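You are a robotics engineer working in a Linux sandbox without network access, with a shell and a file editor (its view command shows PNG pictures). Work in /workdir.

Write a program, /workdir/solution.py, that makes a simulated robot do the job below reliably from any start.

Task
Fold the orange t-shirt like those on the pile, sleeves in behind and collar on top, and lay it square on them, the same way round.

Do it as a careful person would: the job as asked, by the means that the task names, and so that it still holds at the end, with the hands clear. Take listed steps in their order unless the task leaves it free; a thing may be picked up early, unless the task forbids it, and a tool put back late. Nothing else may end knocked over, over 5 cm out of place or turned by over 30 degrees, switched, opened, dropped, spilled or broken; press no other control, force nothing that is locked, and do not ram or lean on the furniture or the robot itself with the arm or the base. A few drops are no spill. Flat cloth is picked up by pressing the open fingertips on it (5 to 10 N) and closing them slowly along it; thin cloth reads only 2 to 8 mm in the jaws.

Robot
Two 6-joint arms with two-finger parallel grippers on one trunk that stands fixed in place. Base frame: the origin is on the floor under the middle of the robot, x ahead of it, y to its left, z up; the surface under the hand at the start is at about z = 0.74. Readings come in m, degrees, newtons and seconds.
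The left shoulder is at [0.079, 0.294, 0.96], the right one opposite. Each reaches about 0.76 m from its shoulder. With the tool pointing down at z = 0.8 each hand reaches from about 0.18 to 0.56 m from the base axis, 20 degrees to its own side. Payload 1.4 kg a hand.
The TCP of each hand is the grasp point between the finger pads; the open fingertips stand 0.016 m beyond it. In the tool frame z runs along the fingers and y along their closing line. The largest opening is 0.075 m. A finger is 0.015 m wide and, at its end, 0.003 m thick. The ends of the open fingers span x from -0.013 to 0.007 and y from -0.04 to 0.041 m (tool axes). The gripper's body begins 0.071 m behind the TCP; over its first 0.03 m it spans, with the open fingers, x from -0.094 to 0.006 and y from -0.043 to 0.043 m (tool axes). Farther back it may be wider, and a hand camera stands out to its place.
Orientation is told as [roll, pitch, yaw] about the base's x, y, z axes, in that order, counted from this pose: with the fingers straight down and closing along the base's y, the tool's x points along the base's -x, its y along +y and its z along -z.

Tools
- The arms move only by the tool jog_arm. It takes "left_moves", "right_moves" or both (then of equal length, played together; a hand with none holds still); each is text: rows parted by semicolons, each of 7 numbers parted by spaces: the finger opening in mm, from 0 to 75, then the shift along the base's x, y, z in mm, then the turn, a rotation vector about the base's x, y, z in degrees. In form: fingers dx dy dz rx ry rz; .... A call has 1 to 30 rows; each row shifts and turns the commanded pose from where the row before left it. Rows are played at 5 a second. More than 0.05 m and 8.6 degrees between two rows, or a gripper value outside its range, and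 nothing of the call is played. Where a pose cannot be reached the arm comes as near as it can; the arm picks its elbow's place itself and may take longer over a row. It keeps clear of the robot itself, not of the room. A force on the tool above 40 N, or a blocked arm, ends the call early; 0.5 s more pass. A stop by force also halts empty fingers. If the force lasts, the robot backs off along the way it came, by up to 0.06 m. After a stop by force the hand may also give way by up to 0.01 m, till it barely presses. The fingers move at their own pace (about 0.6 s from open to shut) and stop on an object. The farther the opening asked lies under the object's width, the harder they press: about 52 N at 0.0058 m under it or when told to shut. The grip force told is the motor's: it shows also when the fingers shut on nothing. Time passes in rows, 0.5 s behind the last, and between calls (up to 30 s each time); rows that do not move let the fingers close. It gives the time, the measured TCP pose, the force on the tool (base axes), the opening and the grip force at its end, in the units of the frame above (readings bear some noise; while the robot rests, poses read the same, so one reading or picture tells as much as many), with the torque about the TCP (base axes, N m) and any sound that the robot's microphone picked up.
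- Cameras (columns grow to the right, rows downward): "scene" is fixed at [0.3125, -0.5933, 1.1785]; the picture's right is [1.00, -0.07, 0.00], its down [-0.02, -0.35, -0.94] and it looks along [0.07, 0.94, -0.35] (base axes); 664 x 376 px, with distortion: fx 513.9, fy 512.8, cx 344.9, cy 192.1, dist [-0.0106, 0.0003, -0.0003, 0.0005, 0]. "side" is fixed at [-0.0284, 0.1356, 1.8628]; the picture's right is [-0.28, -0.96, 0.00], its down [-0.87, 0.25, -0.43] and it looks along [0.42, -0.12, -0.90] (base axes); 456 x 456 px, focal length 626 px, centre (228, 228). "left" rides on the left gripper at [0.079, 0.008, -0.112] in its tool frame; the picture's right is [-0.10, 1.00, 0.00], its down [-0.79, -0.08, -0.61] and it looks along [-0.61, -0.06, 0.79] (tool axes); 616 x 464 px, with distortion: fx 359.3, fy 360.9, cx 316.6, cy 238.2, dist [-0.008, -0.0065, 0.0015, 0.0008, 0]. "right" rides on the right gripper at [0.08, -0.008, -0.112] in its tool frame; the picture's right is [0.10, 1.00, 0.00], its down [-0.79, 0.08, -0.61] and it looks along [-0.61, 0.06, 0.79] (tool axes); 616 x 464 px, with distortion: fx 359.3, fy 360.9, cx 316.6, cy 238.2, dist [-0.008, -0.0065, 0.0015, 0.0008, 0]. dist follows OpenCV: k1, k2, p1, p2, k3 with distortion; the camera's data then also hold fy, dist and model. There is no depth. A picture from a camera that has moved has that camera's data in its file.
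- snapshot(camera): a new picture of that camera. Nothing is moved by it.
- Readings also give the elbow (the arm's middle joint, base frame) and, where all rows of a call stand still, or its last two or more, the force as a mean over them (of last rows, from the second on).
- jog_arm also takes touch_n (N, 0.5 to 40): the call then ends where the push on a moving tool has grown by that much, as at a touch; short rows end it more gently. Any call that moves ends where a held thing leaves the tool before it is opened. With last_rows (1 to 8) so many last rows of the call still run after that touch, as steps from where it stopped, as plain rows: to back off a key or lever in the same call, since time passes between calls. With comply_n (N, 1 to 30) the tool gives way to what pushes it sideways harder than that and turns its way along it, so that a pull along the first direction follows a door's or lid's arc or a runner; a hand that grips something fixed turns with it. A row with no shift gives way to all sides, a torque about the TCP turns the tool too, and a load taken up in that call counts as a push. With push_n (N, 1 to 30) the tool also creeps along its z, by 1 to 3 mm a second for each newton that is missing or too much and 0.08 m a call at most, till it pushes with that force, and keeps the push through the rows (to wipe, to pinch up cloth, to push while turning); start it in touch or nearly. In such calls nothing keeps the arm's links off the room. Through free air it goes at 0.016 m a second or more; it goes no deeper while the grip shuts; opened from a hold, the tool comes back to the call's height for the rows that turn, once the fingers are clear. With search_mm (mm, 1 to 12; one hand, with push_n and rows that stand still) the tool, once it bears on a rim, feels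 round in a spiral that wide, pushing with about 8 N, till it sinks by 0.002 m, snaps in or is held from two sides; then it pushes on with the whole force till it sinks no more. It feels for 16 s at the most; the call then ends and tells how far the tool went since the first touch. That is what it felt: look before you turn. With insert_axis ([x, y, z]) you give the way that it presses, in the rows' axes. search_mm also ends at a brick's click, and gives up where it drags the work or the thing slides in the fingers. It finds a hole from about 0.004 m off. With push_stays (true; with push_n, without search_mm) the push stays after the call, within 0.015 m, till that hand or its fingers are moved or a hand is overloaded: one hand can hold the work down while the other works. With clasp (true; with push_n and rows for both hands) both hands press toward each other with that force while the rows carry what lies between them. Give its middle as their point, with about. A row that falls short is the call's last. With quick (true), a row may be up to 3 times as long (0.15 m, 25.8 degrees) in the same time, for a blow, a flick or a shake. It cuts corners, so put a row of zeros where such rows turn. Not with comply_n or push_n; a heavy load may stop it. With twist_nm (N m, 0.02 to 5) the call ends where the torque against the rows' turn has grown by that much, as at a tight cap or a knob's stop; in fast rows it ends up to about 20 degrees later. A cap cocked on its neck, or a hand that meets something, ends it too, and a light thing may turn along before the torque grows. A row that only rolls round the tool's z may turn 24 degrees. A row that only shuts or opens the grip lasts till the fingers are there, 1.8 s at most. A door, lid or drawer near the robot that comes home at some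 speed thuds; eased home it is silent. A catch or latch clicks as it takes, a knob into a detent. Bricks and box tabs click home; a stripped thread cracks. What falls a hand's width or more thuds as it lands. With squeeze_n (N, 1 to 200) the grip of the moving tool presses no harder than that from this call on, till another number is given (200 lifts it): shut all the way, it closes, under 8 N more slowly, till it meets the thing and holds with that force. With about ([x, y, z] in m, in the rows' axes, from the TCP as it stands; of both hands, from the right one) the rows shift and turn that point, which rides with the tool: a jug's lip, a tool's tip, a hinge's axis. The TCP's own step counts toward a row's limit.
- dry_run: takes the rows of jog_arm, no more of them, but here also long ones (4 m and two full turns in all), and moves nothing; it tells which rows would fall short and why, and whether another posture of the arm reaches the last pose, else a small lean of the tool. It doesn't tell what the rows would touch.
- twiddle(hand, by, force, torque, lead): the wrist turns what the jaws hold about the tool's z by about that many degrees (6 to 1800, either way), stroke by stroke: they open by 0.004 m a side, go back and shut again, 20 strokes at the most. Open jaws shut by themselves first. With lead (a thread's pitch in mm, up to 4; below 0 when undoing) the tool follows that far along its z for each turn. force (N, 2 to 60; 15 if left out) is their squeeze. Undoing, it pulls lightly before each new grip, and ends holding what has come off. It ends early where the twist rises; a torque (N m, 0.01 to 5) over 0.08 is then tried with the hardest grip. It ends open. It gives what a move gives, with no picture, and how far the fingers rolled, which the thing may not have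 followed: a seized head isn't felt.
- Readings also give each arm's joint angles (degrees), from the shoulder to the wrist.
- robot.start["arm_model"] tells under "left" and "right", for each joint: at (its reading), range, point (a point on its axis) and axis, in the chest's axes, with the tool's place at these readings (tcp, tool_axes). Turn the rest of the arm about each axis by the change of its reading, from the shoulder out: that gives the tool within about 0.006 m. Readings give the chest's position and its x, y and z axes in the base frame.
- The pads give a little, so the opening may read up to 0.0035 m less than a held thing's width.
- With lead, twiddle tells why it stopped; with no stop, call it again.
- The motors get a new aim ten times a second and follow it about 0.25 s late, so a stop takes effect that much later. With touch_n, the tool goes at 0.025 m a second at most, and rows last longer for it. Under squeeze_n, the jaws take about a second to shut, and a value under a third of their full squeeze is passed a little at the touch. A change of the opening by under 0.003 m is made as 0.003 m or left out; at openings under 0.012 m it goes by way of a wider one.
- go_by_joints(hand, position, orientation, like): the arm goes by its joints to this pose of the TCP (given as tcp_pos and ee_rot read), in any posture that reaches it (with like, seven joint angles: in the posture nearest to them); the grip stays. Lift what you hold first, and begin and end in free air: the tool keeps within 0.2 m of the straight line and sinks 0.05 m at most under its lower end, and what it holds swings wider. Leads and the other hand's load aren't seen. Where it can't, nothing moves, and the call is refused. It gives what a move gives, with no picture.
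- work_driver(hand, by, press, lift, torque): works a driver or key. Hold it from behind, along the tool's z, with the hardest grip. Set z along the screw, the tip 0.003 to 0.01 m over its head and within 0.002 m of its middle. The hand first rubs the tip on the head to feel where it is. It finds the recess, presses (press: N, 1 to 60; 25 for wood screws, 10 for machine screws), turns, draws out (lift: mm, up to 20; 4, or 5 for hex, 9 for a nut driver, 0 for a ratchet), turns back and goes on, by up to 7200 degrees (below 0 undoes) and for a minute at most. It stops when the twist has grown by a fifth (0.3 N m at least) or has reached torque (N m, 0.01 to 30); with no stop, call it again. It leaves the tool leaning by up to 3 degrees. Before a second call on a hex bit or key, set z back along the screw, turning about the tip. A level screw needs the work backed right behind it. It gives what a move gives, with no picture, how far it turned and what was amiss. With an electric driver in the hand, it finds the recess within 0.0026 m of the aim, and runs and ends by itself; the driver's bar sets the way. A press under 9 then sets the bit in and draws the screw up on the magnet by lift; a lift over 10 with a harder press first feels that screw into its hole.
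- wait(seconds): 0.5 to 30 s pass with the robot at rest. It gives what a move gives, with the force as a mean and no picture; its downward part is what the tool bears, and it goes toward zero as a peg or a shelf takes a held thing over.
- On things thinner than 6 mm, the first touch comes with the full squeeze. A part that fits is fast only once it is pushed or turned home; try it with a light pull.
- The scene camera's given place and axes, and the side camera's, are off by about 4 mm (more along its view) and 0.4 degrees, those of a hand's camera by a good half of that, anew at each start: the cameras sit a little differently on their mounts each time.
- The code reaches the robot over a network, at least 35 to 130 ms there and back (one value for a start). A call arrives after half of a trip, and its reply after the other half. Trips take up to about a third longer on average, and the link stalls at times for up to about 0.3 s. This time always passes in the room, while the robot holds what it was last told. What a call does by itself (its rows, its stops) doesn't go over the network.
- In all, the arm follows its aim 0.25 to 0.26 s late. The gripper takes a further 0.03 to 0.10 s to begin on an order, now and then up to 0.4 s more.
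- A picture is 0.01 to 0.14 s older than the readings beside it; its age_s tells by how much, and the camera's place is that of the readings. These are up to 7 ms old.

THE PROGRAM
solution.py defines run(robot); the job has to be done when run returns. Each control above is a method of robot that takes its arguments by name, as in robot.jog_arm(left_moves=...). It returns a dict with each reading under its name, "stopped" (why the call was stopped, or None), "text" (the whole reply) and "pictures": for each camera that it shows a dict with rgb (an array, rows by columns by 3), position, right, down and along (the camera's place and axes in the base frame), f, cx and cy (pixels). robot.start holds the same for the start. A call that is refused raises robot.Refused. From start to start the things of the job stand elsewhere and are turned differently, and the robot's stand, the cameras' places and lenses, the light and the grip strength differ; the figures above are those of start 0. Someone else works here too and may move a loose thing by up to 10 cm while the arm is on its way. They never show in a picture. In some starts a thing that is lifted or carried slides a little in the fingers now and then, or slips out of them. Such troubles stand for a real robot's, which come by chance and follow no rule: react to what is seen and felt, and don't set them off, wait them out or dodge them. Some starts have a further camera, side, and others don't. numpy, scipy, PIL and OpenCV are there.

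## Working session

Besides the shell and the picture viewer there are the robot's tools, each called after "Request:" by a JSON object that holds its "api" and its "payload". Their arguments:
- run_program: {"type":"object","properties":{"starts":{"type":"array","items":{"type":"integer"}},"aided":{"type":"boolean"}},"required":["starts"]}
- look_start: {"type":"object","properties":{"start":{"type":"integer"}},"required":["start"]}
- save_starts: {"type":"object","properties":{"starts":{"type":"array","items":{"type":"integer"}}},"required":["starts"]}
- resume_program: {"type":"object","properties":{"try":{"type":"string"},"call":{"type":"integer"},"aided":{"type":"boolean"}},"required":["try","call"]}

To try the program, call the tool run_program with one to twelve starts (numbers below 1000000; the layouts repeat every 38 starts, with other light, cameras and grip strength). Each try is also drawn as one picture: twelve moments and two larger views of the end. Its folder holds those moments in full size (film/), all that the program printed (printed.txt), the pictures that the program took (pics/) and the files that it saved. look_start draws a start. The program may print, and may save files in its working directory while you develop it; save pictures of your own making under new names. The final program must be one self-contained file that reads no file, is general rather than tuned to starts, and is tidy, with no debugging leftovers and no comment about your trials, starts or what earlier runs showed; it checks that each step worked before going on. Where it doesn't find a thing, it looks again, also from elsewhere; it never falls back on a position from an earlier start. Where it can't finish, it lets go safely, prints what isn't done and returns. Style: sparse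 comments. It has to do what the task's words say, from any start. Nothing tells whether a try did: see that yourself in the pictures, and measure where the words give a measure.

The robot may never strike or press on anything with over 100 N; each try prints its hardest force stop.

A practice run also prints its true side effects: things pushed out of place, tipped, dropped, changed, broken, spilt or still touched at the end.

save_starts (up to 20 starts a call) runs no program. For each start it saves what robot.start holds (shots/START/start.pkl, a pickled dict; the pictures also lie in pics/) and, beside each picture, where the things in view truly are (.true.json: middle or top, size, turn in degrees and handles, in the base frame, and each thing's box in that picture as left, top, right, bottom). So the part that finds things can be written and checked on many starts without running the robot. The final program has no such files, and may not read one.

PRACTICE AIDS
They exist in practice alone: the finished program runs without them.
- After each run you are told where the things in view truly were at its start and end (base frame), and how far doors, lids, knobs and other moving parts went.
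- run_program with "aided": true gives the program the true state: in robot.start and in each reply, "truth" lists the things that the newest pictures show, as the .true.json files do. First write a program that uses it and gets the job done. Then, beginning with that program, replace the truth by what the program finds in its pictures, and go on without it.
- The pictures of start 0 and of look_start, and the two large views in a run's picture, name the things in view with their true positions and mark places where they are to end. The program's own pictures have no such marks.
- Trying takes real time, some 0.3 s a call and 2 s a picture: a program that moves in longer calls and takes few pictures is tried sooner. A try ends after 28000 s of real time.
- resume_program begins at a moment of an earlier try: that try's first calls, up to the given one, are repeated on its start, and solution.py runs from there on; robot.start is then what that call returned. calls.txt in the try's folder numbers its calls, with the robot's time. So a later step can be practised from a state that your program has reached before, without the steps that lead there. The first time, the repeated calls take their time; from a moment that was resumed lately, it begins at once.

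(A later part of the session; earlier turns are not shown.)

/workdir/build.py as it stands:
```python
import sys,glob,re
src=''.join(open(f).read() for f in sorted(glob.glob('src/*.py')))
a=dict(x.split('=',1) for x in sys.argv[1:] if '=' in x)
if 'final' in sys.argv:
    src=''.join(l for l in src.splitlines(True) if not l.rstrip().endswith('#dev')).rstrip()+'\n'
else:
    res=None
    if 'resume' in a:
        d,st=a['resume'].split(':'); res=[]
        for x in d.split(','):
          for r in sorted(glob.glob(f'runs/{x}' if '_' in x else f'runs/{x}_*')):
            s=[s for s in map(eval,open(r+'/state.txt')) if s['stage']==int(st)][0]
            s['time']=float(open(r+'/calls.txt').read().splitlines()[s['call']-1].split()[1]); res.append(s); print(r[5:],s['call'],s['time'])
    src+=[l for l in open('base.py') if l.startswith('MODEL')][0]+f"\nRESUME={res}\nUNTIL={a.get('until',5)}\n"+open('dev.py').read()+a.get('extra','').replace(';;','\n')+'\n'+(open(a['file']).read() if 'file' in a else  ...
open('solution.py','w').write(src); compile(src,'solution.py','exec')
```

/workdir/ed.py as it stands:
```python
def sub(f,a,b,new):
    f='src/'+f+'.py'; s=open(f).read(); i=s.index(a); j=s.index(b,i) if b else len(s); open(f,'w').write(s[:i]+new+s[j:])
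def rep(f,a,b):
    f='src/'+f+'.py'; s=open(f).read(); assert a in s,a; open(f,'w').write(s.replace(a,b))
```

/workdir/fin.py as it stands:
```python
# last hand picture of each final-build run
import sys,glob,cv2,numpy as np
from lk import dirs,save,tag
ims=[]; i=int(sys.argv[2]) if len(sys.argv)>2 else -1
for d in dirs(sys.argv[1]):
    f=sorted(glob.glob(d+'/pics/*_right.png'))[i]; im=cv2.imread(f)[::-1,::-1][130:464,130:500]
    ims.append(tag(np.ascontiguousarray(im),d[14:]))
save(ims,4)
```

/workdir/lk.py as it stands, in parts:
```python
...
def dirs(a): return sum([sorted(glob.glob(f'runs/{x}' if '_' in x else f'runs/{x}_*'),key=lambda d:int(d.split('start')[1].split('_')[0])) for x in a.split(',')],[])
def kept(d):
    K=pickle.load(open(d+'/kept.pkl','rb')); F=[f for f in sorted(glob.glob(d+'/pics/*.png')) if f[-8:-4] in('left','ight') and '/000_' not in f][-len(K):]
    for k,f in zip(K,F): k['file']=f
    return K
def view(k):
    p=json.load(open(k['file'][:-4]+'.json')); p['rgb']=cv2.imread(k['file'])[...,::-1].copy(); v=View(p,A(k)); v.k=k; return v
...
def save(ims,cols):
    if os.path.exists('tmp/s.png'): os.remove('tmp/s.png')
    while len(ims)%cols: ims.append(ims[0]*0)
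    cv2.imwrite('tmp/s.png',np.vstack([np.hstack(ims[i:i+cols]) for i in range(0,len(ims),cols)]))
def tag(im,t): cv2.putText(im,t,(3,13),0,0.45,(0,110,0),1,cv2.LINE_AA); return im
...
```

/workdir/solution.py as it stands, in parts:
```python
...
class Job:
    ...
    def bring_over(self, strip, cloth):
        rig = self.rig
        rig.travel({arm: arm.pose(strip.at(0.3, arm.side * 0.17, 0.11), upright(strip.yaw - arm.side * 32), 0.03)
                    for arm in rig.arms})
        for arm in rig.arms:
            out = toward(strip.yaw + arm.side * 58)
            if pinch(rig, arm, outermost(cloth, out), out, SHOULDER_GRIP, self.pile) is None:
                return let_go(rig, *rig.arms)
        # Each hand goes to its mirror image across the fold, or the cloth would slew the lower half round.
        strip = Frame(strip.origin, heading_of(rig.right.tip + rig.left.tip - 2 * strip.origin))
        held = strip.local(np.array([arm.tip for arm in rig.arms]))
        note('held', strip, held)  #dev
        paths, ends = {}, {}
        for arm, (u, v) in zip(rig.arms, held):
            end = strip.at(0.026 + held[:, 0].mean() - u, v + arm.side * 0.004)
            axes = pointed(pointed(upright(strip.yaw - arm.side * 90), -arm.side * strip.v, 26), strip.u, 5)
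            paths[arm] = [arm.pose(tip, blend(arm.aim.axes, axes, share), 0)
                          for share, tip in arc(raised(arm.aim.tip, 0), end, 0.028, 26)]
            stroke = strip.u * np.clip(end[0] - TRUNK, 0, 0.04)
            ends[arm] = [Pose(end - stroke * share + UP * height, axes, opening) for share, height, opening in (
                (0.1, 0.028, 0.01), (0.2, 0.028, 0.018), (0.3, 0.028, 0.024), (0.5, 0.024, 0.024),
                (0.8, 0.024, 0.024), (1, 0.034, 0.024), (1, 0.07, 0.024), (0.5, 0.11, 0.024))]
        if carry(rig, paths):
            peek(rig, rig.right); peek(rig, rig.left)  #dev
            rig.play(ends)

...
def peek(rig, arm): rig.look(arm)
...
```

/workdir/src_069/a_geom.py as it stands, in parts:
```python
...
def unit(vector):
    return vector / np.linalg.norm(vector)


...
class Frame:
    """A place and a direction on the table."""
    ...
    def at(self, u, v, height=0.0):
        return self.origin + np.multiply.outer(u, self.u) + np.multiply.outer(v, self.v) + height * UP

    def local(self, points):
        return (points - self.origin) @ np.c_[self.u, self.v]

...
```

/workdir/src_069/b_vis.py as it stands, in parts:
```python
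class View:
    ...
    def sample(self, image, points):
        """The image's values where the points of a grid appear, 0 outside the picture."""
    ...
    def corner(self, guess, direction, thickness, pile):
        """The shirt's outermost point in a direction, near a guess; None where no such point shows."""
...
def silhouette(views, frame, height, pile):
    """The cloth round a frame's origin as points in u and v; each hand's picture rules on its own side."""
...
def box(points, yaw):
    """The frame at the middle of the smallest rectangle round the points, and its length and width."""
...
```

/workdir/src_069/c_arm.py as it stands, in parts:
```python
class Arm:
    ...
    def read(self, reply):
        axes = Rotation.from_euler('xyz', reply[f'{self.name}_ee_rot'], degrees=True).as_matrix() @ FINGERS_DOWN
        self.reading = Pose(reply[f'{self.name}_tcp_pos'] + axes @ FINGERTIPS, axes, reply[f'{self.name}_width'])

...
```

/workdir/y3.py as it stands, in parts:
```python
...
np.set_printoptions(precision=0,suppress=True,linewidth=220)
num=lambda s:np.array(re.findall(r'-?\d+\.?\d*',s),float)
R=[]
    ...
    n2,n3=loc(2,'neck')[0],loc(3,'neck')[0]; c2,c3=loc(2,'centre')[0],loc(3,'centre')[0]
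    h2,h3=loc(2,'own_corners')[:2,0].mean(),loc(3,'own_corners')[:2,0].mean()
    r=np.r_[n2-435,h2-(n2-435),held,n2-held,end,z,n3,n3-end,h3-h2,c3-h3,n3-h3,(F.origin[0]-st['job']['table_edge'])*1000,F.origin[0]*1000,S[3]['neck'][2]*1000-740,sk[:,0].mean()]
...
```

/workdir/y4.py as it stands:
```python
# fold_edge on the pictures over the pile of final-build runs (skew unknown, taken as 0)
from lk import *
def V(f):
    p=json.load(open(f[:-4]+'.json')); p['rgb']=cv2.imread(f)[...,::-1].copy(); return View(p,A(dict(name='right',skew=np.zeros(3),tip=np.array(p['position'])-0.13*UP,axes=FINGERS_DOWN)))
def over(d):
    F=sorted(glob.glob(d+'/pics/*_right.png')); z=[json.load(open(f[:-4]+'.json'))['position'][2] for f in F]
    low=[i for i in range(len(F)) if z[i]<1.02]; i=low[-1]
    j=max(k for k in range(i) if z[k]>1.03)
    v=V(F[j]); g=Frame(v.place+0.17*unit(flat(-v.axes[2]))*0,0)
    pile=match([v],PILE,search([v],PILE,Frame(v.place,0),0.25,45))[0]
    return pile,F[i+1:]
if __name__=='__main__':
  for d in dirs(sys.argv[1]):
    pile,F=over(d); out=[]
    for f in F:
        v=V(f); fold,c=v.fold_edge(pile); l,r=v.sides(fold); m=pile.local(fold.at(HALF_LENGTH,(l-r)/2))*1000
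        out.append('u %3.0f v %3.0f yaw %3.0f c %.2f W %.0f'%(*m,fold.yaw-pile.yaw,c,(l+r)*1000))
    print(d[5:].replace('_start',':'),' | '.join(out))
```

Request:
{"api": "run_program", "payload": {"starts": [9526,9564,9504,9512,9503], "aided": true}}

```text
start 9526: the program ran to its end; ended at 163 s after 109 calls; force stops 0; side effects: none; picture: runs/070_start9526/film.png
truly, at the start (base frame, m): orange t-shirt middle [0.504, -0.06, 0.742], its own corners (two of the hem, then the upper outer ends) [[0.282, -0.238, 0.742], [0.264, 0.094, 0.742], [0.605, 0.199, 0.743], [0.632, -0.305, 0.743]], the middle of its top edge [0.707, -0.049, 0.742], 100% lying open; folded orange t-shirt middle [0.381, -0.429, 0.771], turned -83.0 degrees; folded orange t-shirt middle [0.393, -0.419, 0.75], turned -85.0 degrees
truly, at the end (base frame, m): orange t-shirt middle [0.324, -0.009, 0.753], its own corners (two of the hem, then the upper outer ends) [[0.233, -0.018, 0.754], [0.236, 0.012, 0.754], [0.296, -0.021, 0.746], [0.304, 0.032, 0.753]], the middle of its top edge [0.217, 0.007, 0.741], 26% lying open; folded orange t-shirt middle [0.381, -0.429, 0.771], turned -83.0 degrees; folded orange t-shirt middle [0.393, -0.419, 0.75], turned -85.0 degrees

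start 9564: the program ran to its end; ended at 187 s after 126 calls; force stops 0; side effects: none; picture: runs/070_start9564/film.png
truly, at the start (base frame, m): orange t-shirt middle [0.504, -0.06, 0.742], its own corners (two of the hem, then the upper outer ends) [[0.282, -0.238, 0.742], [0.264, 0.094, 0.742], [0.605, 0.199, 0.743], [0.632, -0.305, 0.743]], the middle of its top edge [0.707, -0.049, 0.742], 100% lying open; folded orange t-shirt middle [0.381, -0.429, 0.771], turned -83.0 degrees; folded orange t-shirt middle [0.393, -0.419, 0.75], turned -85.0 degrees
truly, at the end (base frame, m): orange t-shirt middle [0.323, 0.007, 0.752], its own corners (two of the hem, then the upper outer ends) [[0.243, -0.014, 0.754], [0.246, 0.028, 0.75], [0.303, -0.027, 0.753], [0.289, 0.045, 0.755]], the middle of its top edge [0.211, 0.011, 0.733], 29% lying open; folded orange t-shirt middle [0.381, -0.429, 0.771], turned -83.0 degrees; folded orange t-shirt middle [0.393, -0.419, 0.75], turned -85.0 degrees

start 9504: the program ran to its end; ended at 168 s after 115 calls; force stops 0; side effects: none; picture: runs/070_start9504/film.png
truly, at the start (base frame, m): orange t-shirt middle [0.538, -0.002, 0.742], its own corners (two of the hem, then the upper outer ends) [[0.315, -0.179, 0.742], [0.299, 0.154, 0.742], [0.641, 0.256, 0.743], [0.665, -0.248, 0.743]], the middle of its top edge [0.741, 0.008, 0.742], 100% lying open; folded orange t-shirt middle [0.452, -0.438, 0.771], turned -91.0 degrees; folded orange t-shirt middle [0.462, -0.436, 0.75], turned -93.0 degrees
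truly, at the end (base frame, m): orange t-shirt middle [0.332, -0.009, 0.754], its own corners (two of the hem, then the upper outer ends) [[0.243, -0.009, 0.75], [0.25, 0.013, 0.749], [0.302, -0.002, 0.745], [0.323, 0.021, 0.754]], the middle of its top edge [0.223, -0.025, 0.751], 28% lying open; folded orange t-shirt middle [0.452, -0.438, 0.771], turned -91.0 degrees; folded orange t-shirt middle [0.462, -0.436, 0.75], turned -93.0 degrees

start 9512: the program ran to its end; ended at 165 s after 109 calls; force stops 0; side effects: none; picture: runs/070_start9512/film.png
truly, at the start (base frame, m): orange t-shirt middle [0.483, -0.022, 0.742], its own corners (two of the hem, then the upper outer ends) [[0.258, -0.197, 0.742], [0.245, 0.135, 0.742], [0.588, 0.235, 0.743], [0.606, -0.269, 0.741]], the middle of its top edge [0.686, -0.014, 0.742], 100% lying open; folded orange t-shirt middle [0.491, -0.496, 0.771], turned -88.0 degrees; folded orange t-shirt middle [0.501, -0.49, 0.75], turned -90.0 degrees
truly, at the end (base frame, m): orange t-shirt middle [0.327, 0.006, 0.753], its own corners (two of the hem, then the upper outer ends) [[0.236, -0.01, 0.754], [0.236, 0.019, 0.751], [0.303, -0.024, 0.745], [0.303, 0.05, 0.753]], the middle of its top edge [0.22, 0.01, 0.747], 26% lying open; folded orange t-shirt middle [0.491, -0.496, 0.771], turned -88.0 degrees; folded orange t-shirt middle [0.501, -0.49, 0.75], turned -90.0 degrees

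start 9503: the program ran to its end; ended at 164 s after 117 calls; force stops 0; side effects: none; picture: runs/070_start9503/film.png
truly, at the start (base frame, m): orange t-shirt middle [0.431, -0.034, 0.742], its own corners (two of the hem, then the upper outer ends) [[0.189, -0.185, 0.742], [0.211, 0.147, 0.742], [0.563, 0.21, 0.743], [0.528, -0.294, 0.743]], the middle of its top edge [0.633, -0.048, 0.742], 100% lying open; folded orange t-shirt middle [0.403, -0.506, 0.771], turned -88.0 degrees; folded orange t-shirt middle [0.413, -0.502, 0.75], turned -91.0 degrees
truly, at the end (base frame, m): orange t-shirt middle [0.34, -0.014, 0.754], its own corners (two of the hem, then the upper outer ends) [[0.262, -0.024, 0.755], [0.261, 0.001, 0.749], [0.312, 0.007, 0.751], [0.312, 0.021, 0.753]], the middle of its top edge [0.233, -0.025, 0.742], 28% lying open; folded orange t-shirt middle [0.403, -0.506, 0.771], turned -88.0 degrees; folded orange t-shirt middle [0.413, -0.502, 0.75], turned -91.0 degrees
```

```bash
cd /workdir && python3 y3.py 070 1; cat > y5.py <<'E'
from lk import *
ims=[]
for d in dirs(sys.argv[1]):
    K=kept(d); L=open(d+'/log.txt').read().splitlines(); n=int([l for l in L if ' carry bring_over' in l][-1].split()[0])
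    for k in [k for k in K if n<k['n']<=n+2]: ims.append(tag(cv2.resize(cv2.imread(k['file'])[:380],None,fx=0.55,fy=0.55),d[14:]+k['name']))
save(ims,4)
E
python3 y5.py 070
```

```text
070:9503  [ -6.  16. 426.   4.  28.  34.  -7. -35.  12.  78. -29.  77. 240.   2.   2.]
070:9504  [-10.  27. 426.  -1.  30.  35.  -7. -37.   1.  85. -24.   3. 229.  11.   3.]
070:9512  [-13.  26. 414.   7.  27.  34. -10. -37.  -8.  91. -16.   7. 230.   7.  -2.]
070:9526  [ -8.  18. 415.  12.  30.  35. -14. -44.  -6.  90. -18.   3. 230.   1.   0.]
070:9564  [-17.  17. 418.   1.  31.  36. -29. -60.   4.  78. -34.  16. 240.  -7.  -0.]
hem corner held over end z n3 n3-end slide c3-h3 top edge x nz skew
[-11.  21. 420.   5.  29.  35. -13. -43.   1.  84. -24.  21. 234.   3.   0.]
[ 4.  5.  5.  5.  1.  1.  8.  9.  7.  5.  7. 28.  5.  6.  2.]
corr with top [ 22.  53. -50.  72. -47. -61.  51.  53. -85.  97. 100. -50. -86.  59. -39.]
```

View /workdir/tmp/s.png

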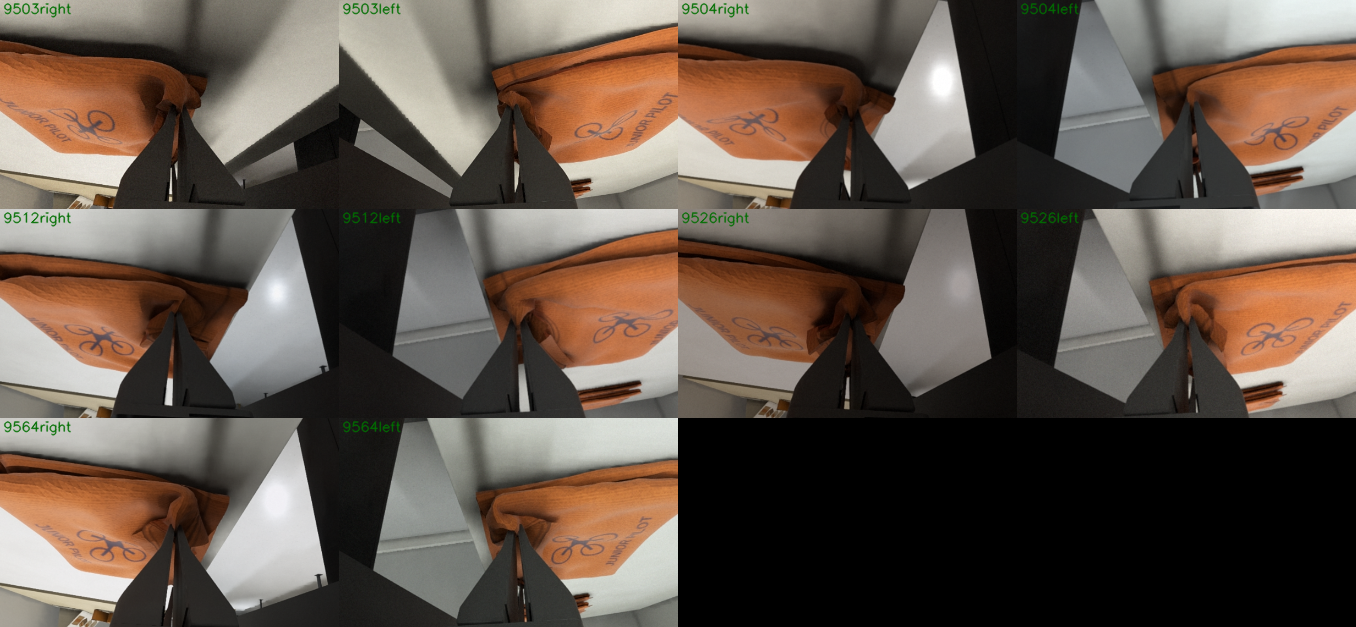

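```bash
cd /workdir && cat > y6.py <<'E'
from lk import *
import re
np.set_printoptions(precision=0,suppress=True,linewidth=220)
num=lambda s:np.array(re.findall(r'-?\d+\.?\d*',s),float)
R=[]
for d in dirs(sys.argv[1]):
    A_=open(d+'/log.txt').read().splitlines(); L=[l[2:] for l in A_ if l.startswith('#')]; K=kept(d)
    S={int(l.split()[1]):eval(l[l.index('{'):]) for l in L if l.startswith('STAGE')}
    H=num([l for l in L if l.startswith('held')][-1]); F=Frame(np.r_[H[:2],0],H[2]); loc=lambda s,k:F.local(np.array(s[k]))*1000
    cl=[l for l in A_ if ' carry bring_over' in l][-2:]; c=[num(l[l.index('['):]) for l in cl]; n=int(cl[-1].split()[0])
    end=np.mean([F.local(x[:3]+x[3:6]/1000)[0] for x in c])*1000; w=np.mean([x[-1] for x in c])*1000
    c3,h3=loc(S[3],'centre')[0],loc(S[3],'own_corners')[:2,0].mean(); t=2*c3-h3-162-end
    e=[l for l in A_ if l.startswith('# END')]; fin=[np.nan]*2
    if e:
        s,p=eval(e[0][6:].replace('} {','},{')); f=Frame(np.array(p['centre']),p['yaw']+90); q=lambda k:f.local(np.array(s[k]))*1000
        hh=q('own_corners')[:2,0].mean(); fin=[q('neck')[0]-hh,hh-q('centre')[0]]
    seen=[]; before=np.nan
    for k in [k for k in K if n<k['n']<=n+2]:
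        v=view(k); side=v.arm.side; x=v.corner(F.at(0,side*0.08),unit(side*F.v-F.u),0.008,Frame(np.array([0,-2,0.]),0))
        seen.append(np.nan if x is None else F.local(x)[0]*1000)
        T=[t_ for t_ in k['truth'] if 'own_corners' in t_][0]; before=loc(T,'centre')[0]
    R.append([h3-end,t,c3-h3,loc(S[3],'neck')[0]-h3,w,*fin])
    if seen: print(d[5:].replace('_start',':'),np.array(R[-1]),'seen',np.array(seen),'h3 %.0f'%h3,'release moved centre %.0f'%(c3-before))
R=np.array(R); R=R[~np.isnan(R).any(1)]
if len(R)>3:
    print('h3-end t c3-h3 n3-h3 grip finalneck-hem finalhem-centre'); print(R.mean(0),R.std(0).round(1)); print(np.corrcoef(R.T)*100)
E
python3 y6.py 055,056,058,070
```

```text
070:9503 [ -6. -12.  78. -29.   3.  nan  nan] seen [30. 12.] h3 22 release moved centre -1
070:9504 [-12.  -4.  85. -24.   3.  nan  nan] seen [30.  7.] h3 18 release moved centre 0
070:9512 [-21.  -1.  91. -16.   3.  nan  nan] seen [-7. -5.] h3 6 release moved centre -2
070:9526 [-26.  -8.  90. -18.   3.  nan  nan] seen [1. 0.] h3 4 release moved centre -1
070:9564 [-26. -31.  78. -34.   3.  nan  nan] seen [29.  1.] h3 5 release moved centre -3
h3-end t c3-h3 n3-h3 grip finalneck-hem finalhem-centre
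[-19.  -2.  90. -18.   3.  10.  95.] [ 8. 11.  7. 12.  0. 11. 14.]
[[100.  -4. -60. -50.  -9.  49. -17.]
 [ -4. 100.  83.  39.   4. -64.  20.]
 [-60.  83. 100.  60.   8. -79.  25.]
 [-50.  39.  60. 100.  -7. -41.   4.]
 [ -9.   4.   8.  -7. 100. -14.  25.]
 [ 49. -64. -79. -41. -14. 100. -62.]
 [-17.  20.  25.   4.  25. -62. 100.]]
```

```bash
cd /workdir && cat > y7.py <<'E'
from lk import *
Q=[]
for d in dirs(sys.argv[1]):
    A_=open(d+'/log.txt').read().splitlines(); e=[l for l in A_ if l.startswith('# END')]
    s,p=eval(e[0][6:].replace('} {','},{')); f=Frame(np.array(p['centre']),p['yaw']+90); q=lambda k:f.local(np.array(s[k]))*1000
    Q.append((q('neck')[0]-q('own_corners')[:2,0].mean(),d,f))
Q.sort(key=lambda x:x[0]); ims=[]
for m,d,f in Q[1::3]:
    row=[]
    for k in kept(d)[-2:]:
        v=view(k); U,V=np.meshgrid(np.arange(0.15,0.04,-0.0008),np.arange(0.12,-0.12,-0.0008),indexing='ij')
        im=v.sample(v.rgb,f.at(U,V,0.052))[...,::-1].copy(); cv2.line(im,(5,20),(5,39),(255,0,0),2); row.append(im)
    ims.append(tag(np.vstack(row),'%s  %.0f'%(d[14:],m)))
save(ims,4)
E
python3 y7.py 056,058
```

```text
(no output)
```

View /workdir/tmp/s.png

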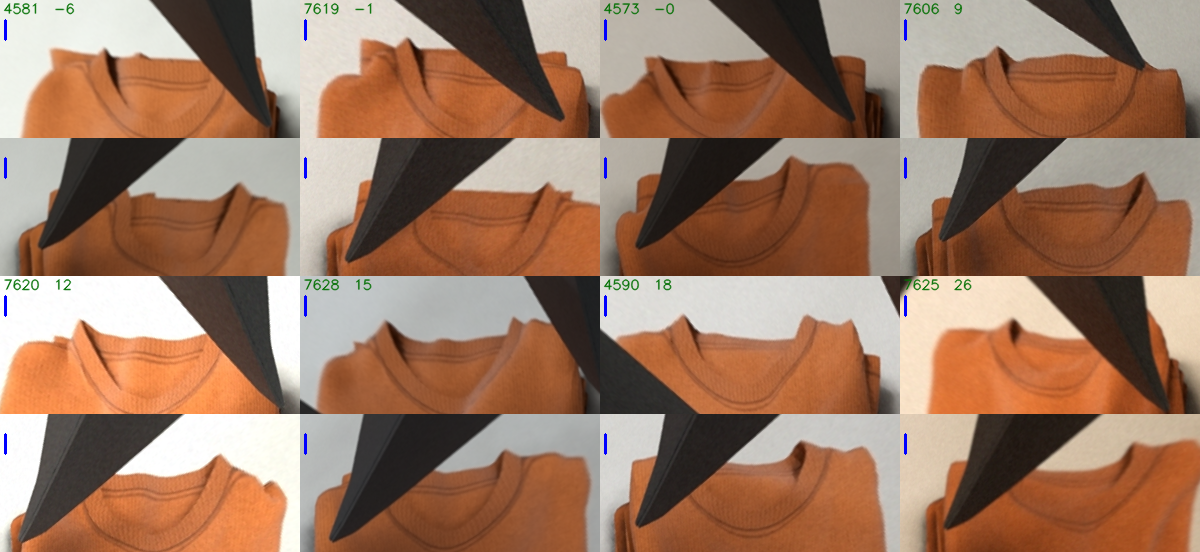

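```bash
cd /workdir && python3 - <<'E'
from ed import *
rep('e_job',"strip.at(0.026 + held","strip.at(0.021 + held")
rep('e_job',"            peek(rig, rig.right); peek(rig, rig.left)  #dev\n","")
E
python3 build.py final && cp solution.py final_071.py && rm -rf src_071 && cp -r src src_071 && diff final_069.py final_071.py
```

```text
929c929
<             end = strip.at(0.026 + held[:, 0].mean() - u, v + arm.side * 0.004)
---
>             end = strip.at(0.021 + held[:, 0].mean() - u, v + arm.side * 0.004)
1011c1011
<             if clearness > 0.05 and abs(left + right - PILE_WIDTH) < 0.06:
---
>             if clearness > 0.04 and abs(left + right - PILE_WIDTH) < 0.06:
1018c1018
<         for limits in ((0.009, 3.5), (0.015, 7), (0.02, 9)):
---
>         for limits in ((0.009, 3.5), (0.018, 10), (0.022, 11)):
1024c1024
<         if not np.less(packet.gap(goal), (0.025, 10)).all():
---
>         if not np.less(packet.gap(goal), (0.025, 12)).all():
```

Request:
{"api": "run_program", "payload": {"starts": [11403,11404,11408,11412,11426,11437,11406,11419,11427,11433,11413,11421]}}

```text
start 11403: the program ran to its end; ended at 268 s after 164 calls; force stops 0; side effects: none; picture: runs/071_start11403/film.png
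truly, at the start (base frame, m): orange t-shirt middle [0.431, -0.034, 0.742], its own corners (two of the hem, then the upper outer ends) [[0.189, -0.185, 0.742], [0.211, 0.147, 0.742], [0.563, 0.21, 0.743], [0.528, -0.294, 0.743]], the middle of its top edge [0.633, -0.048, 0.742], 100% lying open; folded orange t-shirt middle [0.403, -0.506, 0.771], turned -88.0 degrees; folded orange t-shirt middle [0.413, -0.502, 0.75], turned -91.0 degrees
truly, at the end (base frame, m): orange t-shirt middle [0.392, -0.507, 0.793], its own corners (two of the hem, then the upper outer ends) [[0.478, -0.474, 0.791], [0.475, -0.533, 0.791], [0.395, -0.497, 0.787], [0.417, -0.514, 0.79]], the middle of its top edge [0.511, -0.496, 0.783], 30% lying open; folded orange t-shirt middle [0.404, -0.507, 0.771], turned -88.0 degrees; folded orange t-shirt middle [0.414, -0.502, 0.75], turned -91.0 degrees

start 11404: the program ran to its end; ended at 244 s after 149 calls; force stops 0; side effects: none; picture: runs/071_start11404/film.png
truly, at the start (base frame, m): orange t-shirt middle [0.538, -0.002, 0.742], its own corners (two of the hem, then the upper outer ends) [[0.315, -0.179, 0.742], [0.299, 0.154, 0.742], [0.641, 0.256, 0.743], [0.665, -0.248, 0.743]], the middle of its top edge [0.741, 0.008, 0.742], 100% lying open; folded orange t-shirt middle [0.452, -0.438, 0.771], turned -91.0 degrees; folded orange t-shirt middle [0.462, -0.436, 0.75], turned -93.0 degrees
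truly, at the end (base frame, m): orange t-shirt middle [0.448, -0.44, 0.792], its own corners (two of the hem, then the upper outer ends) [[0.551, -0.426, 0.79], [0.545, -0.473, 0.79], [0.487, -0.438, 0.786], [0.478, -0.473, 0.795]], the middle of its top edge [0.55, -0.425, 0.794], 29% lying open; folded orange t-shirt middle [0.455, -0.439, 0.771], turned -91.0 degrees; folded orange t-shirt middle [0.465, -0.436, 0.75], turned -94.0 degrees

start 11408: the program ran to its end; ended at 252 s after 144 calls; force stops 0; side effects: none; picture: runs/071_start11408/film.png
truly, at the start (base frame, m): orange t-shirt middle [0.487, 0.027, 0.742], its own corners (two of the hem, then the upper outer ends) [[0.33, -0.211, 0.742], [0.211, 0.1, 0.742], [0.503, 0.303, 0.743], [0.684, -0.168, 0.743]], the middle of its top edge [0.676, 0.1, 0.742], 100% lying open; folded orange t-shirt middle [0.48, -0.455, 0.771], turned -118.0 degrees; folded orange t-shirt middle [0.489, -0.451, 0.75], turned -121.0 degrees
truly, at the end (base frame, m): orange t-shirt middle [0.479, -0.453, 0.793], its own corners (two of the hem, then the upper outer ends) [[0.569, -0.488, 0.79], [0.55, -0.52, 0.791], [0.523, -0.471, 0.789], [0.481, -0.483, 0.797]], the middle of its top edge [0.581, -0.491, 0.791], 28% lying open; folded orange t-shirt middle [0.481, -0.456, 0.771], turned -118.0 degrees; folded orange t-shirt middle [0.49, -0.452, 0.75], turned -121.0 degrees

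start 11412: the program ran to its end; ended at 255 s after 144 calls; force stops 0; side effects: none; picture: runs/071_start11412/film.png
truly, at the start (base frame, m): orange t-shirt middle [0.483, -0.022, 0.742], its own corners (two of the hem, then the upper outer ends) [[0.258, -0.197, 0.742], [0.245, 0.135, 0.742], [0.588, 0.235, 0.743], [0.606, -0.269, 0.741]], the middle of its top edge [0.686, -0.014, 0.742], 100% lying open; folded orange t-shirt middle [0.491, -0.496, 0.771], turned -88.0 degrees; folded orange t-shirt middle [0.501, -0.49, 0.75], turned -90.0 degrees
truly, at the end (base frame, m): orange t-shirt middle [0.482, -0.491, 0.794], its own corners (two of the hem, then the upper outer ends) [[0.577, -0.478, 0.796], [0.581, -0.503, 0.794], [0.504, -0.466, 0.79], [0.497, -0.525, 0.795]], the middle of its top edge [0.59, -0.48, 0.795], 26% lying open; folded orange t-shirt middle [0.495, -0.496, 0.771], turned -88.0 degrees; folded orange t-shirt middle [0.505, -0.491, 0.75], turned -90.0 degrees

start 11426: the program ran to its end; ended at 240 s after 144 calls; force stops 0; side effects: none; picture: runs/071_start11426/film.png
truly, at the start (base frame, m): orange t-shirt middle [0.504, -0.06, 0.742], its own corners (two of the hem, then the upper outer ends) [[0.282, -0.238, 0.742], [0.264, 0.094, 0.742], [0.605, 0.199, 0.743], [0.632, -0.305, 0.743]], the middle of its top edge [0.707, -0.049, 0.742], 100% lying open; folded orange t-shirt middle [0.381, -0.429, 0.771], turned -83.0 degrees; folded orange t-shirt middle [0.393, -0.419, 0.75], turned -85.0 degrees
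truly, at the end (base frame, m): orange t-shirt middle [0.376, -0.428, 0.794], its own corners (two of the hem, then the upper outer ends) [[0.468, -0.389, 0.79], [0.464, -0.437, 0.79], [0.378, -0.414, 0.787], [0.366, -0.407, 0.787]], the middle of its top edge [0.489, -0.425, 0.785], 28% lying open; folded orange t-shirt middle [0.382, -0.429, 0.771], turned -83.0 degrees; folded orange t-shirt middle [0.394, -0.419, 0.75], turned -85.0 degrees

start 11437: the program ran to its end; ended at 289 s after 173 calls; force stops 0; side effects: none; picture: runs/071_start11437/film.png
truly, at the start (base frame, m): orange t-shirt middle [0.55, 0.126, 0.742], its own corners (two of the hem, then the upper outer ends) [[0.345, -0.072, 0.742], [0.297, 0.257, 0.742], [0.627, 0.392, 0.743], [0.7, -0.107, 0.743]], the middle of its top edge [0.751, 0.155, 0.742], 100% lying open; folded orange t-shirt middle [0.452, -0.298, 0.771], turned -99.0 degrees; folded orange t-shirt middle [0.462, -0.301, 0.75], turned -101.0 degrees
truly, at the end (base frame, m): orange t-shirt middle [0.456, -0.303, 0.792], its own corners (two of the hem, then the upper outer ends) [[0.523, -0.309, 0.799], [0.521, -0.355, 0.791], [0.469, -0.288, 0.79], [0.493, -0.326, 0.792]], the middle of its top edge [0.576, -0.295, 0.773], 32% lying open; folded orange t-shirt middle [0.454, -0.299, 0.771], turned -99.0 degrees; folded orange t-shirt middle [0.463, -0.302, 0.75], turned -102.0 degrees

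start 11406: the program ran to its end; ended at 256 s after 150 calls; force stops 0; side effects: none; picture: runs/071_start11406/film.png
truly, at the start (base frame, m): orange t-shirt middle [0.546, -0.097, 0.742], its own corners (two of the hem, then the upper outer ends) [[0.371, -0.323, 0.742], [0.277, -0.003, 0.742], [0.584, 0.177, 0.743], [0.728, -0.307, 0.743]], the middle of its top edge [0.74, -0.04, 0.742], 100% lying open; folded orange t-shirt middle [0.511, -0.57, 0.771], turned -114.0 degrees; folded orange t-shirt middle [0.52, -0.565, 0.75], turned -116.0 degrees
truly, at the end (base frame, m): orange t-shirt middle [0.509, -0.572, 0.794], its own corners (two of the hem, then the upper outer ends) [[0.606, -0.585, 0.791], [0.579, -0.621, 0.79], [0.503, -0.562, 0.787], [0.529, -0.62, 0.796]], the middle of its top edge [0.613, -0.616, 0.783], 28% lying open; folded orange t-shirt middle [0.514, -0.571, 0.771], turned -114.0 degrees; folded orange t-shirt middle [0.523, -0.566, 0.75], turned -117.0 degrees

start 11419: the program ran to its end; ended at 242 s after 149 calls; force stops 0; side effects: none; picture: runs/071_start11419/film.png
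truly, at the start (base frame, m): orange t-shirt middle [0.477, 0.116, 0.742], its own corners (two of the hem, then the upper outer ends) [[0.288, -0.099, 0.742], [0.214, 0.226, 0.742], [0.532, 0.387, 0.743], [0.645, -0.105, 0.743]], the middle of its top edge [0.675, 0.161, 0.742], 100% lying open; folded orange t-shirt middle [0.398, -0.341, 0.771], turned -87.0 degrees; folded orange t-shirt middle [0.409, -0.335, 0.75], turned -89.0 degrees
truly, at the end (base frame, m): orange t-shirt middle [0.396, -0.345, 0.794], its own corners (two of the hem, then the upper outer ends) [[0.488, -0.332, 0.791], [0.483, -0.369, 0.79], [0.379, -0.34, 0.786], [0.44, -0.386, 0.802]], the middle of its top edge [0.508, -0.333, 0.784], 27% lying open; folded orange t-shirt middle [0.399, -0.342, 0.771], turned -87.0 degrees

start 11427: the program ran to its end; ended at 248 s after 151 calls; force stops 0; side effects: none; picture: runs/071_start11427/film.png
truly, at the start (base frame, m): orange t-shirt middle [0.435, -0.018, 0.742], its own corners (two of the hem, then the upper outer ends) [[0.243, -0.228, 0.742], [0.174, 0.097, 0.742], [0.495, 0.253, 0.743], [0.599, -0.241, 0.743]], the middle of its top edge [0.633, 0.024, 0.742], 100% lying open; folded orange t-shirt middle [0.297, -0.485, 0.771], turned -86.0 degrees; folded orange t-shirt middle [0.309, -0.479, 0.75], turned -89.0 degrees
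truly, at the end (base frame, m): orange t-shirt middle [0.288, -0.487, 0.795], its own corners (two of the hem, then the upper outer ends) [[0.388, -0.456, 0.791], [0.389, -0.505, 0.791], [0.31, -0.489, 0.786], [0.271, -0.475, 0.795]], the middle of its top edge [0.397, -0.483, 0.788], 27% lying open; folded orange t-shirt middle [0.298, -0.485, 0.771], turned -86.0 degrees; folded orange t-shirt middle [0.31, -0.479, 0.75], turned -89.0 degrees

start 11433: the program ran to its end; ended at 252 s after 148 calls; force stops 0; side effects: none; picture: runs/071_start11433/film.png
truly, at the start (base frame, m): orange t-shirt middle [0.484, -0.109, 0.742], its own corners (two of the hem, then the upper outer ends) [[0.225, -0.228, 0.742], [0.288, 0.098, 0.742], [0.645, 0.117, 0.743], [0.549, -0.379, 0.743]], the middle of its top edge [0.683, -0.148, 0.742], 100% lying open; folded orange t-shirt middle [0.428, -0.599, 0.771], turned -75.0 degrees; folded orange t-shirt middle [0.437, -0.587, 0.75], turned -77.0 degrees
truly, at the end (base frame, m): orange t-shirt middle [0.422, -0.599, 0.792], its own corners (two of the hem, then the upper outer ends) [[0.508, -0.553, 0.79], [0.521, -0.586, 0.79], [0.437, -0.557, 0.79], [0.463, -0.621, 0.796]], the middle of its top edge [0.521, -0.559, 0.79], 28% lying open; folded orange t-shirt middle [0.439, -0.587, 0.75], turned -77.0 degrees

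start 11413: the program ran to its end; ended at 270 s after 161 calls; force stops 0; side effects: none; picture: runs/071_start11413/film.png
truly, at the start (base frame, m): orange t-shirt middle [0.474, 0.11, 0.742], its own corners (two of the hem, then the upper outer ends) [[0.248, -0.064, 0.742], [0.237, 0.269, 0.742], [0.581, 0.366, 0.743], [0.597, -0.138, 0.743]], the middle of its top edge [0.677, 0.117, 0.742], 100% lying open; folded orange t-shirt middle [0.47, -0.344, 0.771], turned -79.0 degrees; folded orange t-shirt middle [0.481, -0.332, 0.75], turned -82.0 degrees
truly, at the end (base frame, m): orange t-shirt middle [0.458, -0.346, 0.794], its own corners (two of the hem, then the upper outer ends) [[0.56, -0.336, 0.791], [0.559, -0.351, 0.791], [0.449, -0.374, 0.79], [0.503, -0.381, 0.795]], the middle of its top edge [0.557, -0.311, 0.795], 27% lying open; folded orange t-shirt middle [0.471, -0.345, 0.771], turned -79.0 degrees; folded orange t-shirt middle [0.481, -0.333, 0.75], turned -82.0 degrees

start 11421: the program ran to its end; ended at 250 s after 142 calls; force stops 0; side effects: none; picture: runs/071_start11421/film.png
truly, at the start (base frame, m): orange t-shirt middle [0.475, -0.065, 0.742], its own corners (two of the hem, then the upper outer ends) [[0.252, -0.242, 0.742], [0.236, 0.091, 0.742], [0.578, 0.193, 0.743], [0.602, -0.311, 0.743]], the middle of its top edge [0.678, -0.055, 0.742], 100% lying open; folded orange t-shirt middle [0.333, -0.47, 0.771], turned -98.0 degrees; folded orange t-shirt middle [0.343, -0.474, 0.75], turned -100.0 degrees
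truly, at the end (base frame, m): orange t-shirt middle [0.322, -0.467, 0.793], its own corners (two of the hem, then the upper outer ends) [[0.429, -0.461, 0.791], [0.421, -0.495, 0.79], [0.345, -0.431, 0.79], [0.328, -0.508, 0.796]], the middle of its top edge [0.427, -0.493, 0.793], 27% lying open; folded orange t-shirt middle [0.335, -0.471, 0.771], turned -98.0 degrees; folded orange t-shirt middle [0.344, -0.474, 0.75], turned -100.0 degrees
```

```bash
cd /workdir && python3 fin.py 071; tail runs/071_*/printed.txt | grep -v '^$' | grep -B1 -v '==>'; python3 y4.py 071
```

```text
071:11403 u  17 v  -9 yaw  -3 c 0.32 W 200 | u -13 v  -1 yaw  -1 c 0.06 W 202
071:11404 u  32 v -11 yaw  -9 c 0.36 W 197 | u  -4 v   3 yaw  -0 c 0.17 W 197
071:11406 u  20 v  -3 yaw  -6 c 0.33 W 200 | u  -3 v  -1 yaw   2 c 0.20 W 192
071:11408 u  24 v  -6 yaw  -9 c 0.32 W 191 | u  -7 v   1 yaw   2 c 0.20 W 192
071:11412 u  37 v   1 yaw -12 c 0.27 W 192 | u -11 v   5 yaw  -2 c 0.07 W 186
071:11413 u  17 v -12 yaw -10 c 0.35 W 180 | u -15 v   0 yaw  -1 c 0.07 W 179
071:11419 u  22 v  -6 yaw  -4 c 0.35 W 186 | u  -5 v  -2 yaw  -2 c 0.24 W 181
071:11421 u  21 v  -4 yaw  -2 c 0.33 W 196 | u -13 v   3 yaw  -0 c 0.06 W 189
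071:11426 u  12 v  -1 yaw   1 c 0.35 W 203 | u  -7 v  -3 yaw  -1 c 0.30 W 197
071:11427 u  26 v  -6 yaw  -2 c 0.35 W 196 | u  -5 v  -0 yaw  -1 c 0.25 W 192
071:11433 u  29 v -11 yaw  -6 c 0.37 W 194 | u  -7 v   4 yaw   4 c 0.14 W 191
071:11437 u  21 v -13 yaw -11 c 0.31 W 200 | u  -3 v  -1 yaw   2 c 0.29 W 200
```

View /workdir/tmp/s.png

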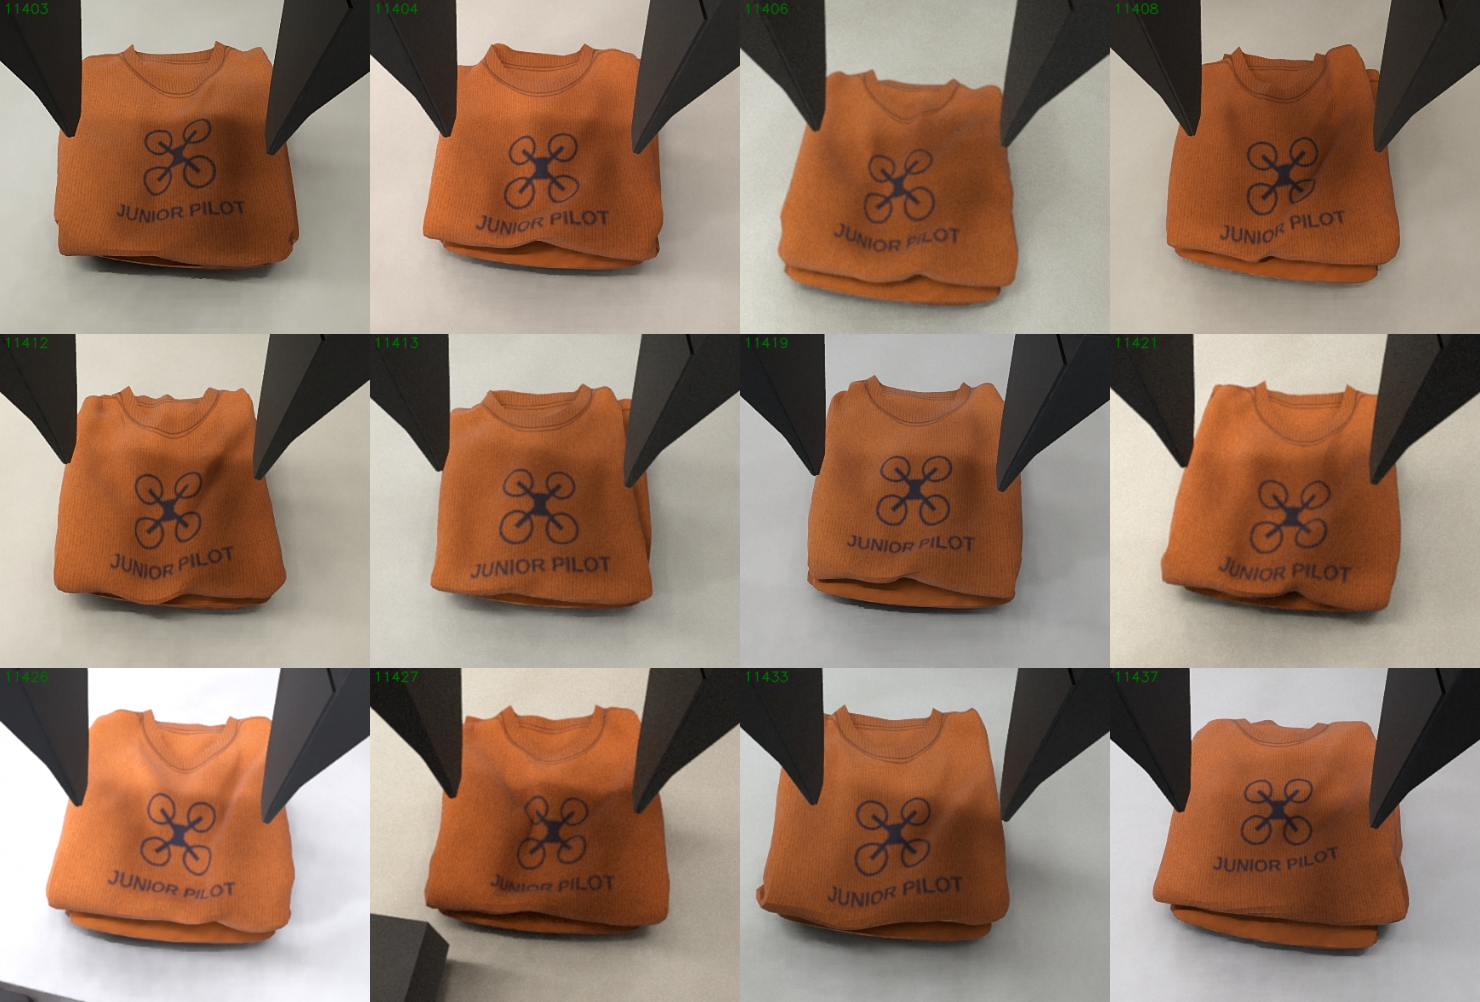

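```bash
cd /workdir && cat > y8.py <<'E'
from lk import *
import re
np.set_printoptions(precision=0,suppress=True,linewidth=220)
num=lambda s:np.array(re.findall(r'-?\d+\.?\d*',s),float)
R=[]
for d in dirs(sys.argv[1]):
    A_=open(d+'/log.txt').read().splitlines(); L=[l[2:] for l in A_ if l.startswith('#')]
    e=[l for l in A_ if l.startswith('# END')]
    s,p=eval(e[0][6:].replace('} {','},{')); f=Frame(np.array(p['centre']),p['yaw']+90); q=lambda k:f.local(np.array(s[k]))*1000
    st=[num(l) for l in L if l.startswith('strip')][-1]; pk=[num(l) for l in L if l.startswith('packet')][-1]
    C=np.sort(q('corners')[:,0]); fold=C[:2].mean()
    R.append([st[3]*1000,pk[3]*1000,max(q('neck')[0]+12,C[3])-fold,q('neck')[0]-q('own_corners')[:2,0].mean()])
R=np.array(R); R=R[R[:,2]<260]; print(R.mean(0),R.std(0)); print(np.corrcoef(R.T)*100)
E
python3 y8.py 056,058
cat > y9.py <<'E'
# packet length from the last survey of final-build runs (skew taken as 0)
from y4 import *
for d in dirs(sys.argv[1]):
    F=sorted(glob.glob(d+'/pics/*_left.png')); l=F[-1]; r=l.replace('_left','_right'); n=int(l[-12:-9]); r=r[:-13]+'%03d'%(n-1)+r[-10:]
    vs=[V(r),V(l)]; pile=over(d)[0]; mid=(vs[0].place+vs[1].place)/2
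    fr,size=box(silhouette(vs,Frame(mid,0),0.012,pile),95); print(d[14:],(size*1000).round(),end='; ')
E
python3 y9.py 065,069,071
```

```text
[211. 213. 215.  10.] [ 4.  6.  5. 12.]
[[100.  26.  60.  53.]
 [ 26. 100.  36.  63.]
 [ 60.  36. 100.  71.]
 [ 53.  63.  71. 100.]]
9519 [233. 185.]; 9520 [218. 181.]; 9521 [221. 180.]; 9522 [213. 190.]; 9523 [237. 186.]; 9524 [211. 200.]; 9525 [194. 187.]; 9526 [255. 205.]; 9527 [252. 172.]; 9528 [214. 196.]; 9529 [246. 189.]; 9530 [238. 182.]; 9501 [216. 181.]; 9503 [216. 196.]; 9504 [200. 160.]; 9506 [204. 190.]; 9508 [222. 185.]; 9510 [234. 188.]; 9511 [220. 165.]; 9512 [225. 178.]; 9514 [217. 191.]; 9531 [220. 211.]; 9537 [227. 179.]; 9564 [248. 207.]; 11403 [220. 193.]; 11404 [175. 198.]; 11406 [193. 191.]; 11408 [223. 188.]; 11412 [221. 165.]; 11413 [212. 188.]; 11419 [242. 183.]; 11421 [220. 186.]; 11426 [235. 200.]; 11427 [246. 184.]; 11433 [241. 189.]; 11437 [254. 190.]; 
```

```bash
cd /workdir && python3 - <<'E'
import cv2,glob,numpy as np
from lk import save,tag
ims=[]
for s in (11404,11406,11408,11419,11421,11437):
    f=sorted(glob.glob(f'runs/071_start{s}/film/*.png'))[-1]; im=cv2.imread(f); b,g,r=cv2.split(im.astype(float))
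    m=((r-b>0.4*(r+10))&(r>1.25*g)&(r>45)).astype(np.uint8); n,lab,st,c=cv2.connectedComponentsWithStats(m); i=1+st[1:,4].argmax(); x,y,w,h=st[i,:4]
    w2=int(max(w,h*1.6)*0.62); cx,cy=x+w//2,y+h//2
    im=cv2.getRectSubPix(im,(2*w2,int(1.2*w2)),(float(cx),float(cy))); ims.append(tag(cv2.resize(im,(400,240),interpolation=cv2.INTER_CUBIC),str(s)))
save(ims,3)
E
```

```text
(no output)
```

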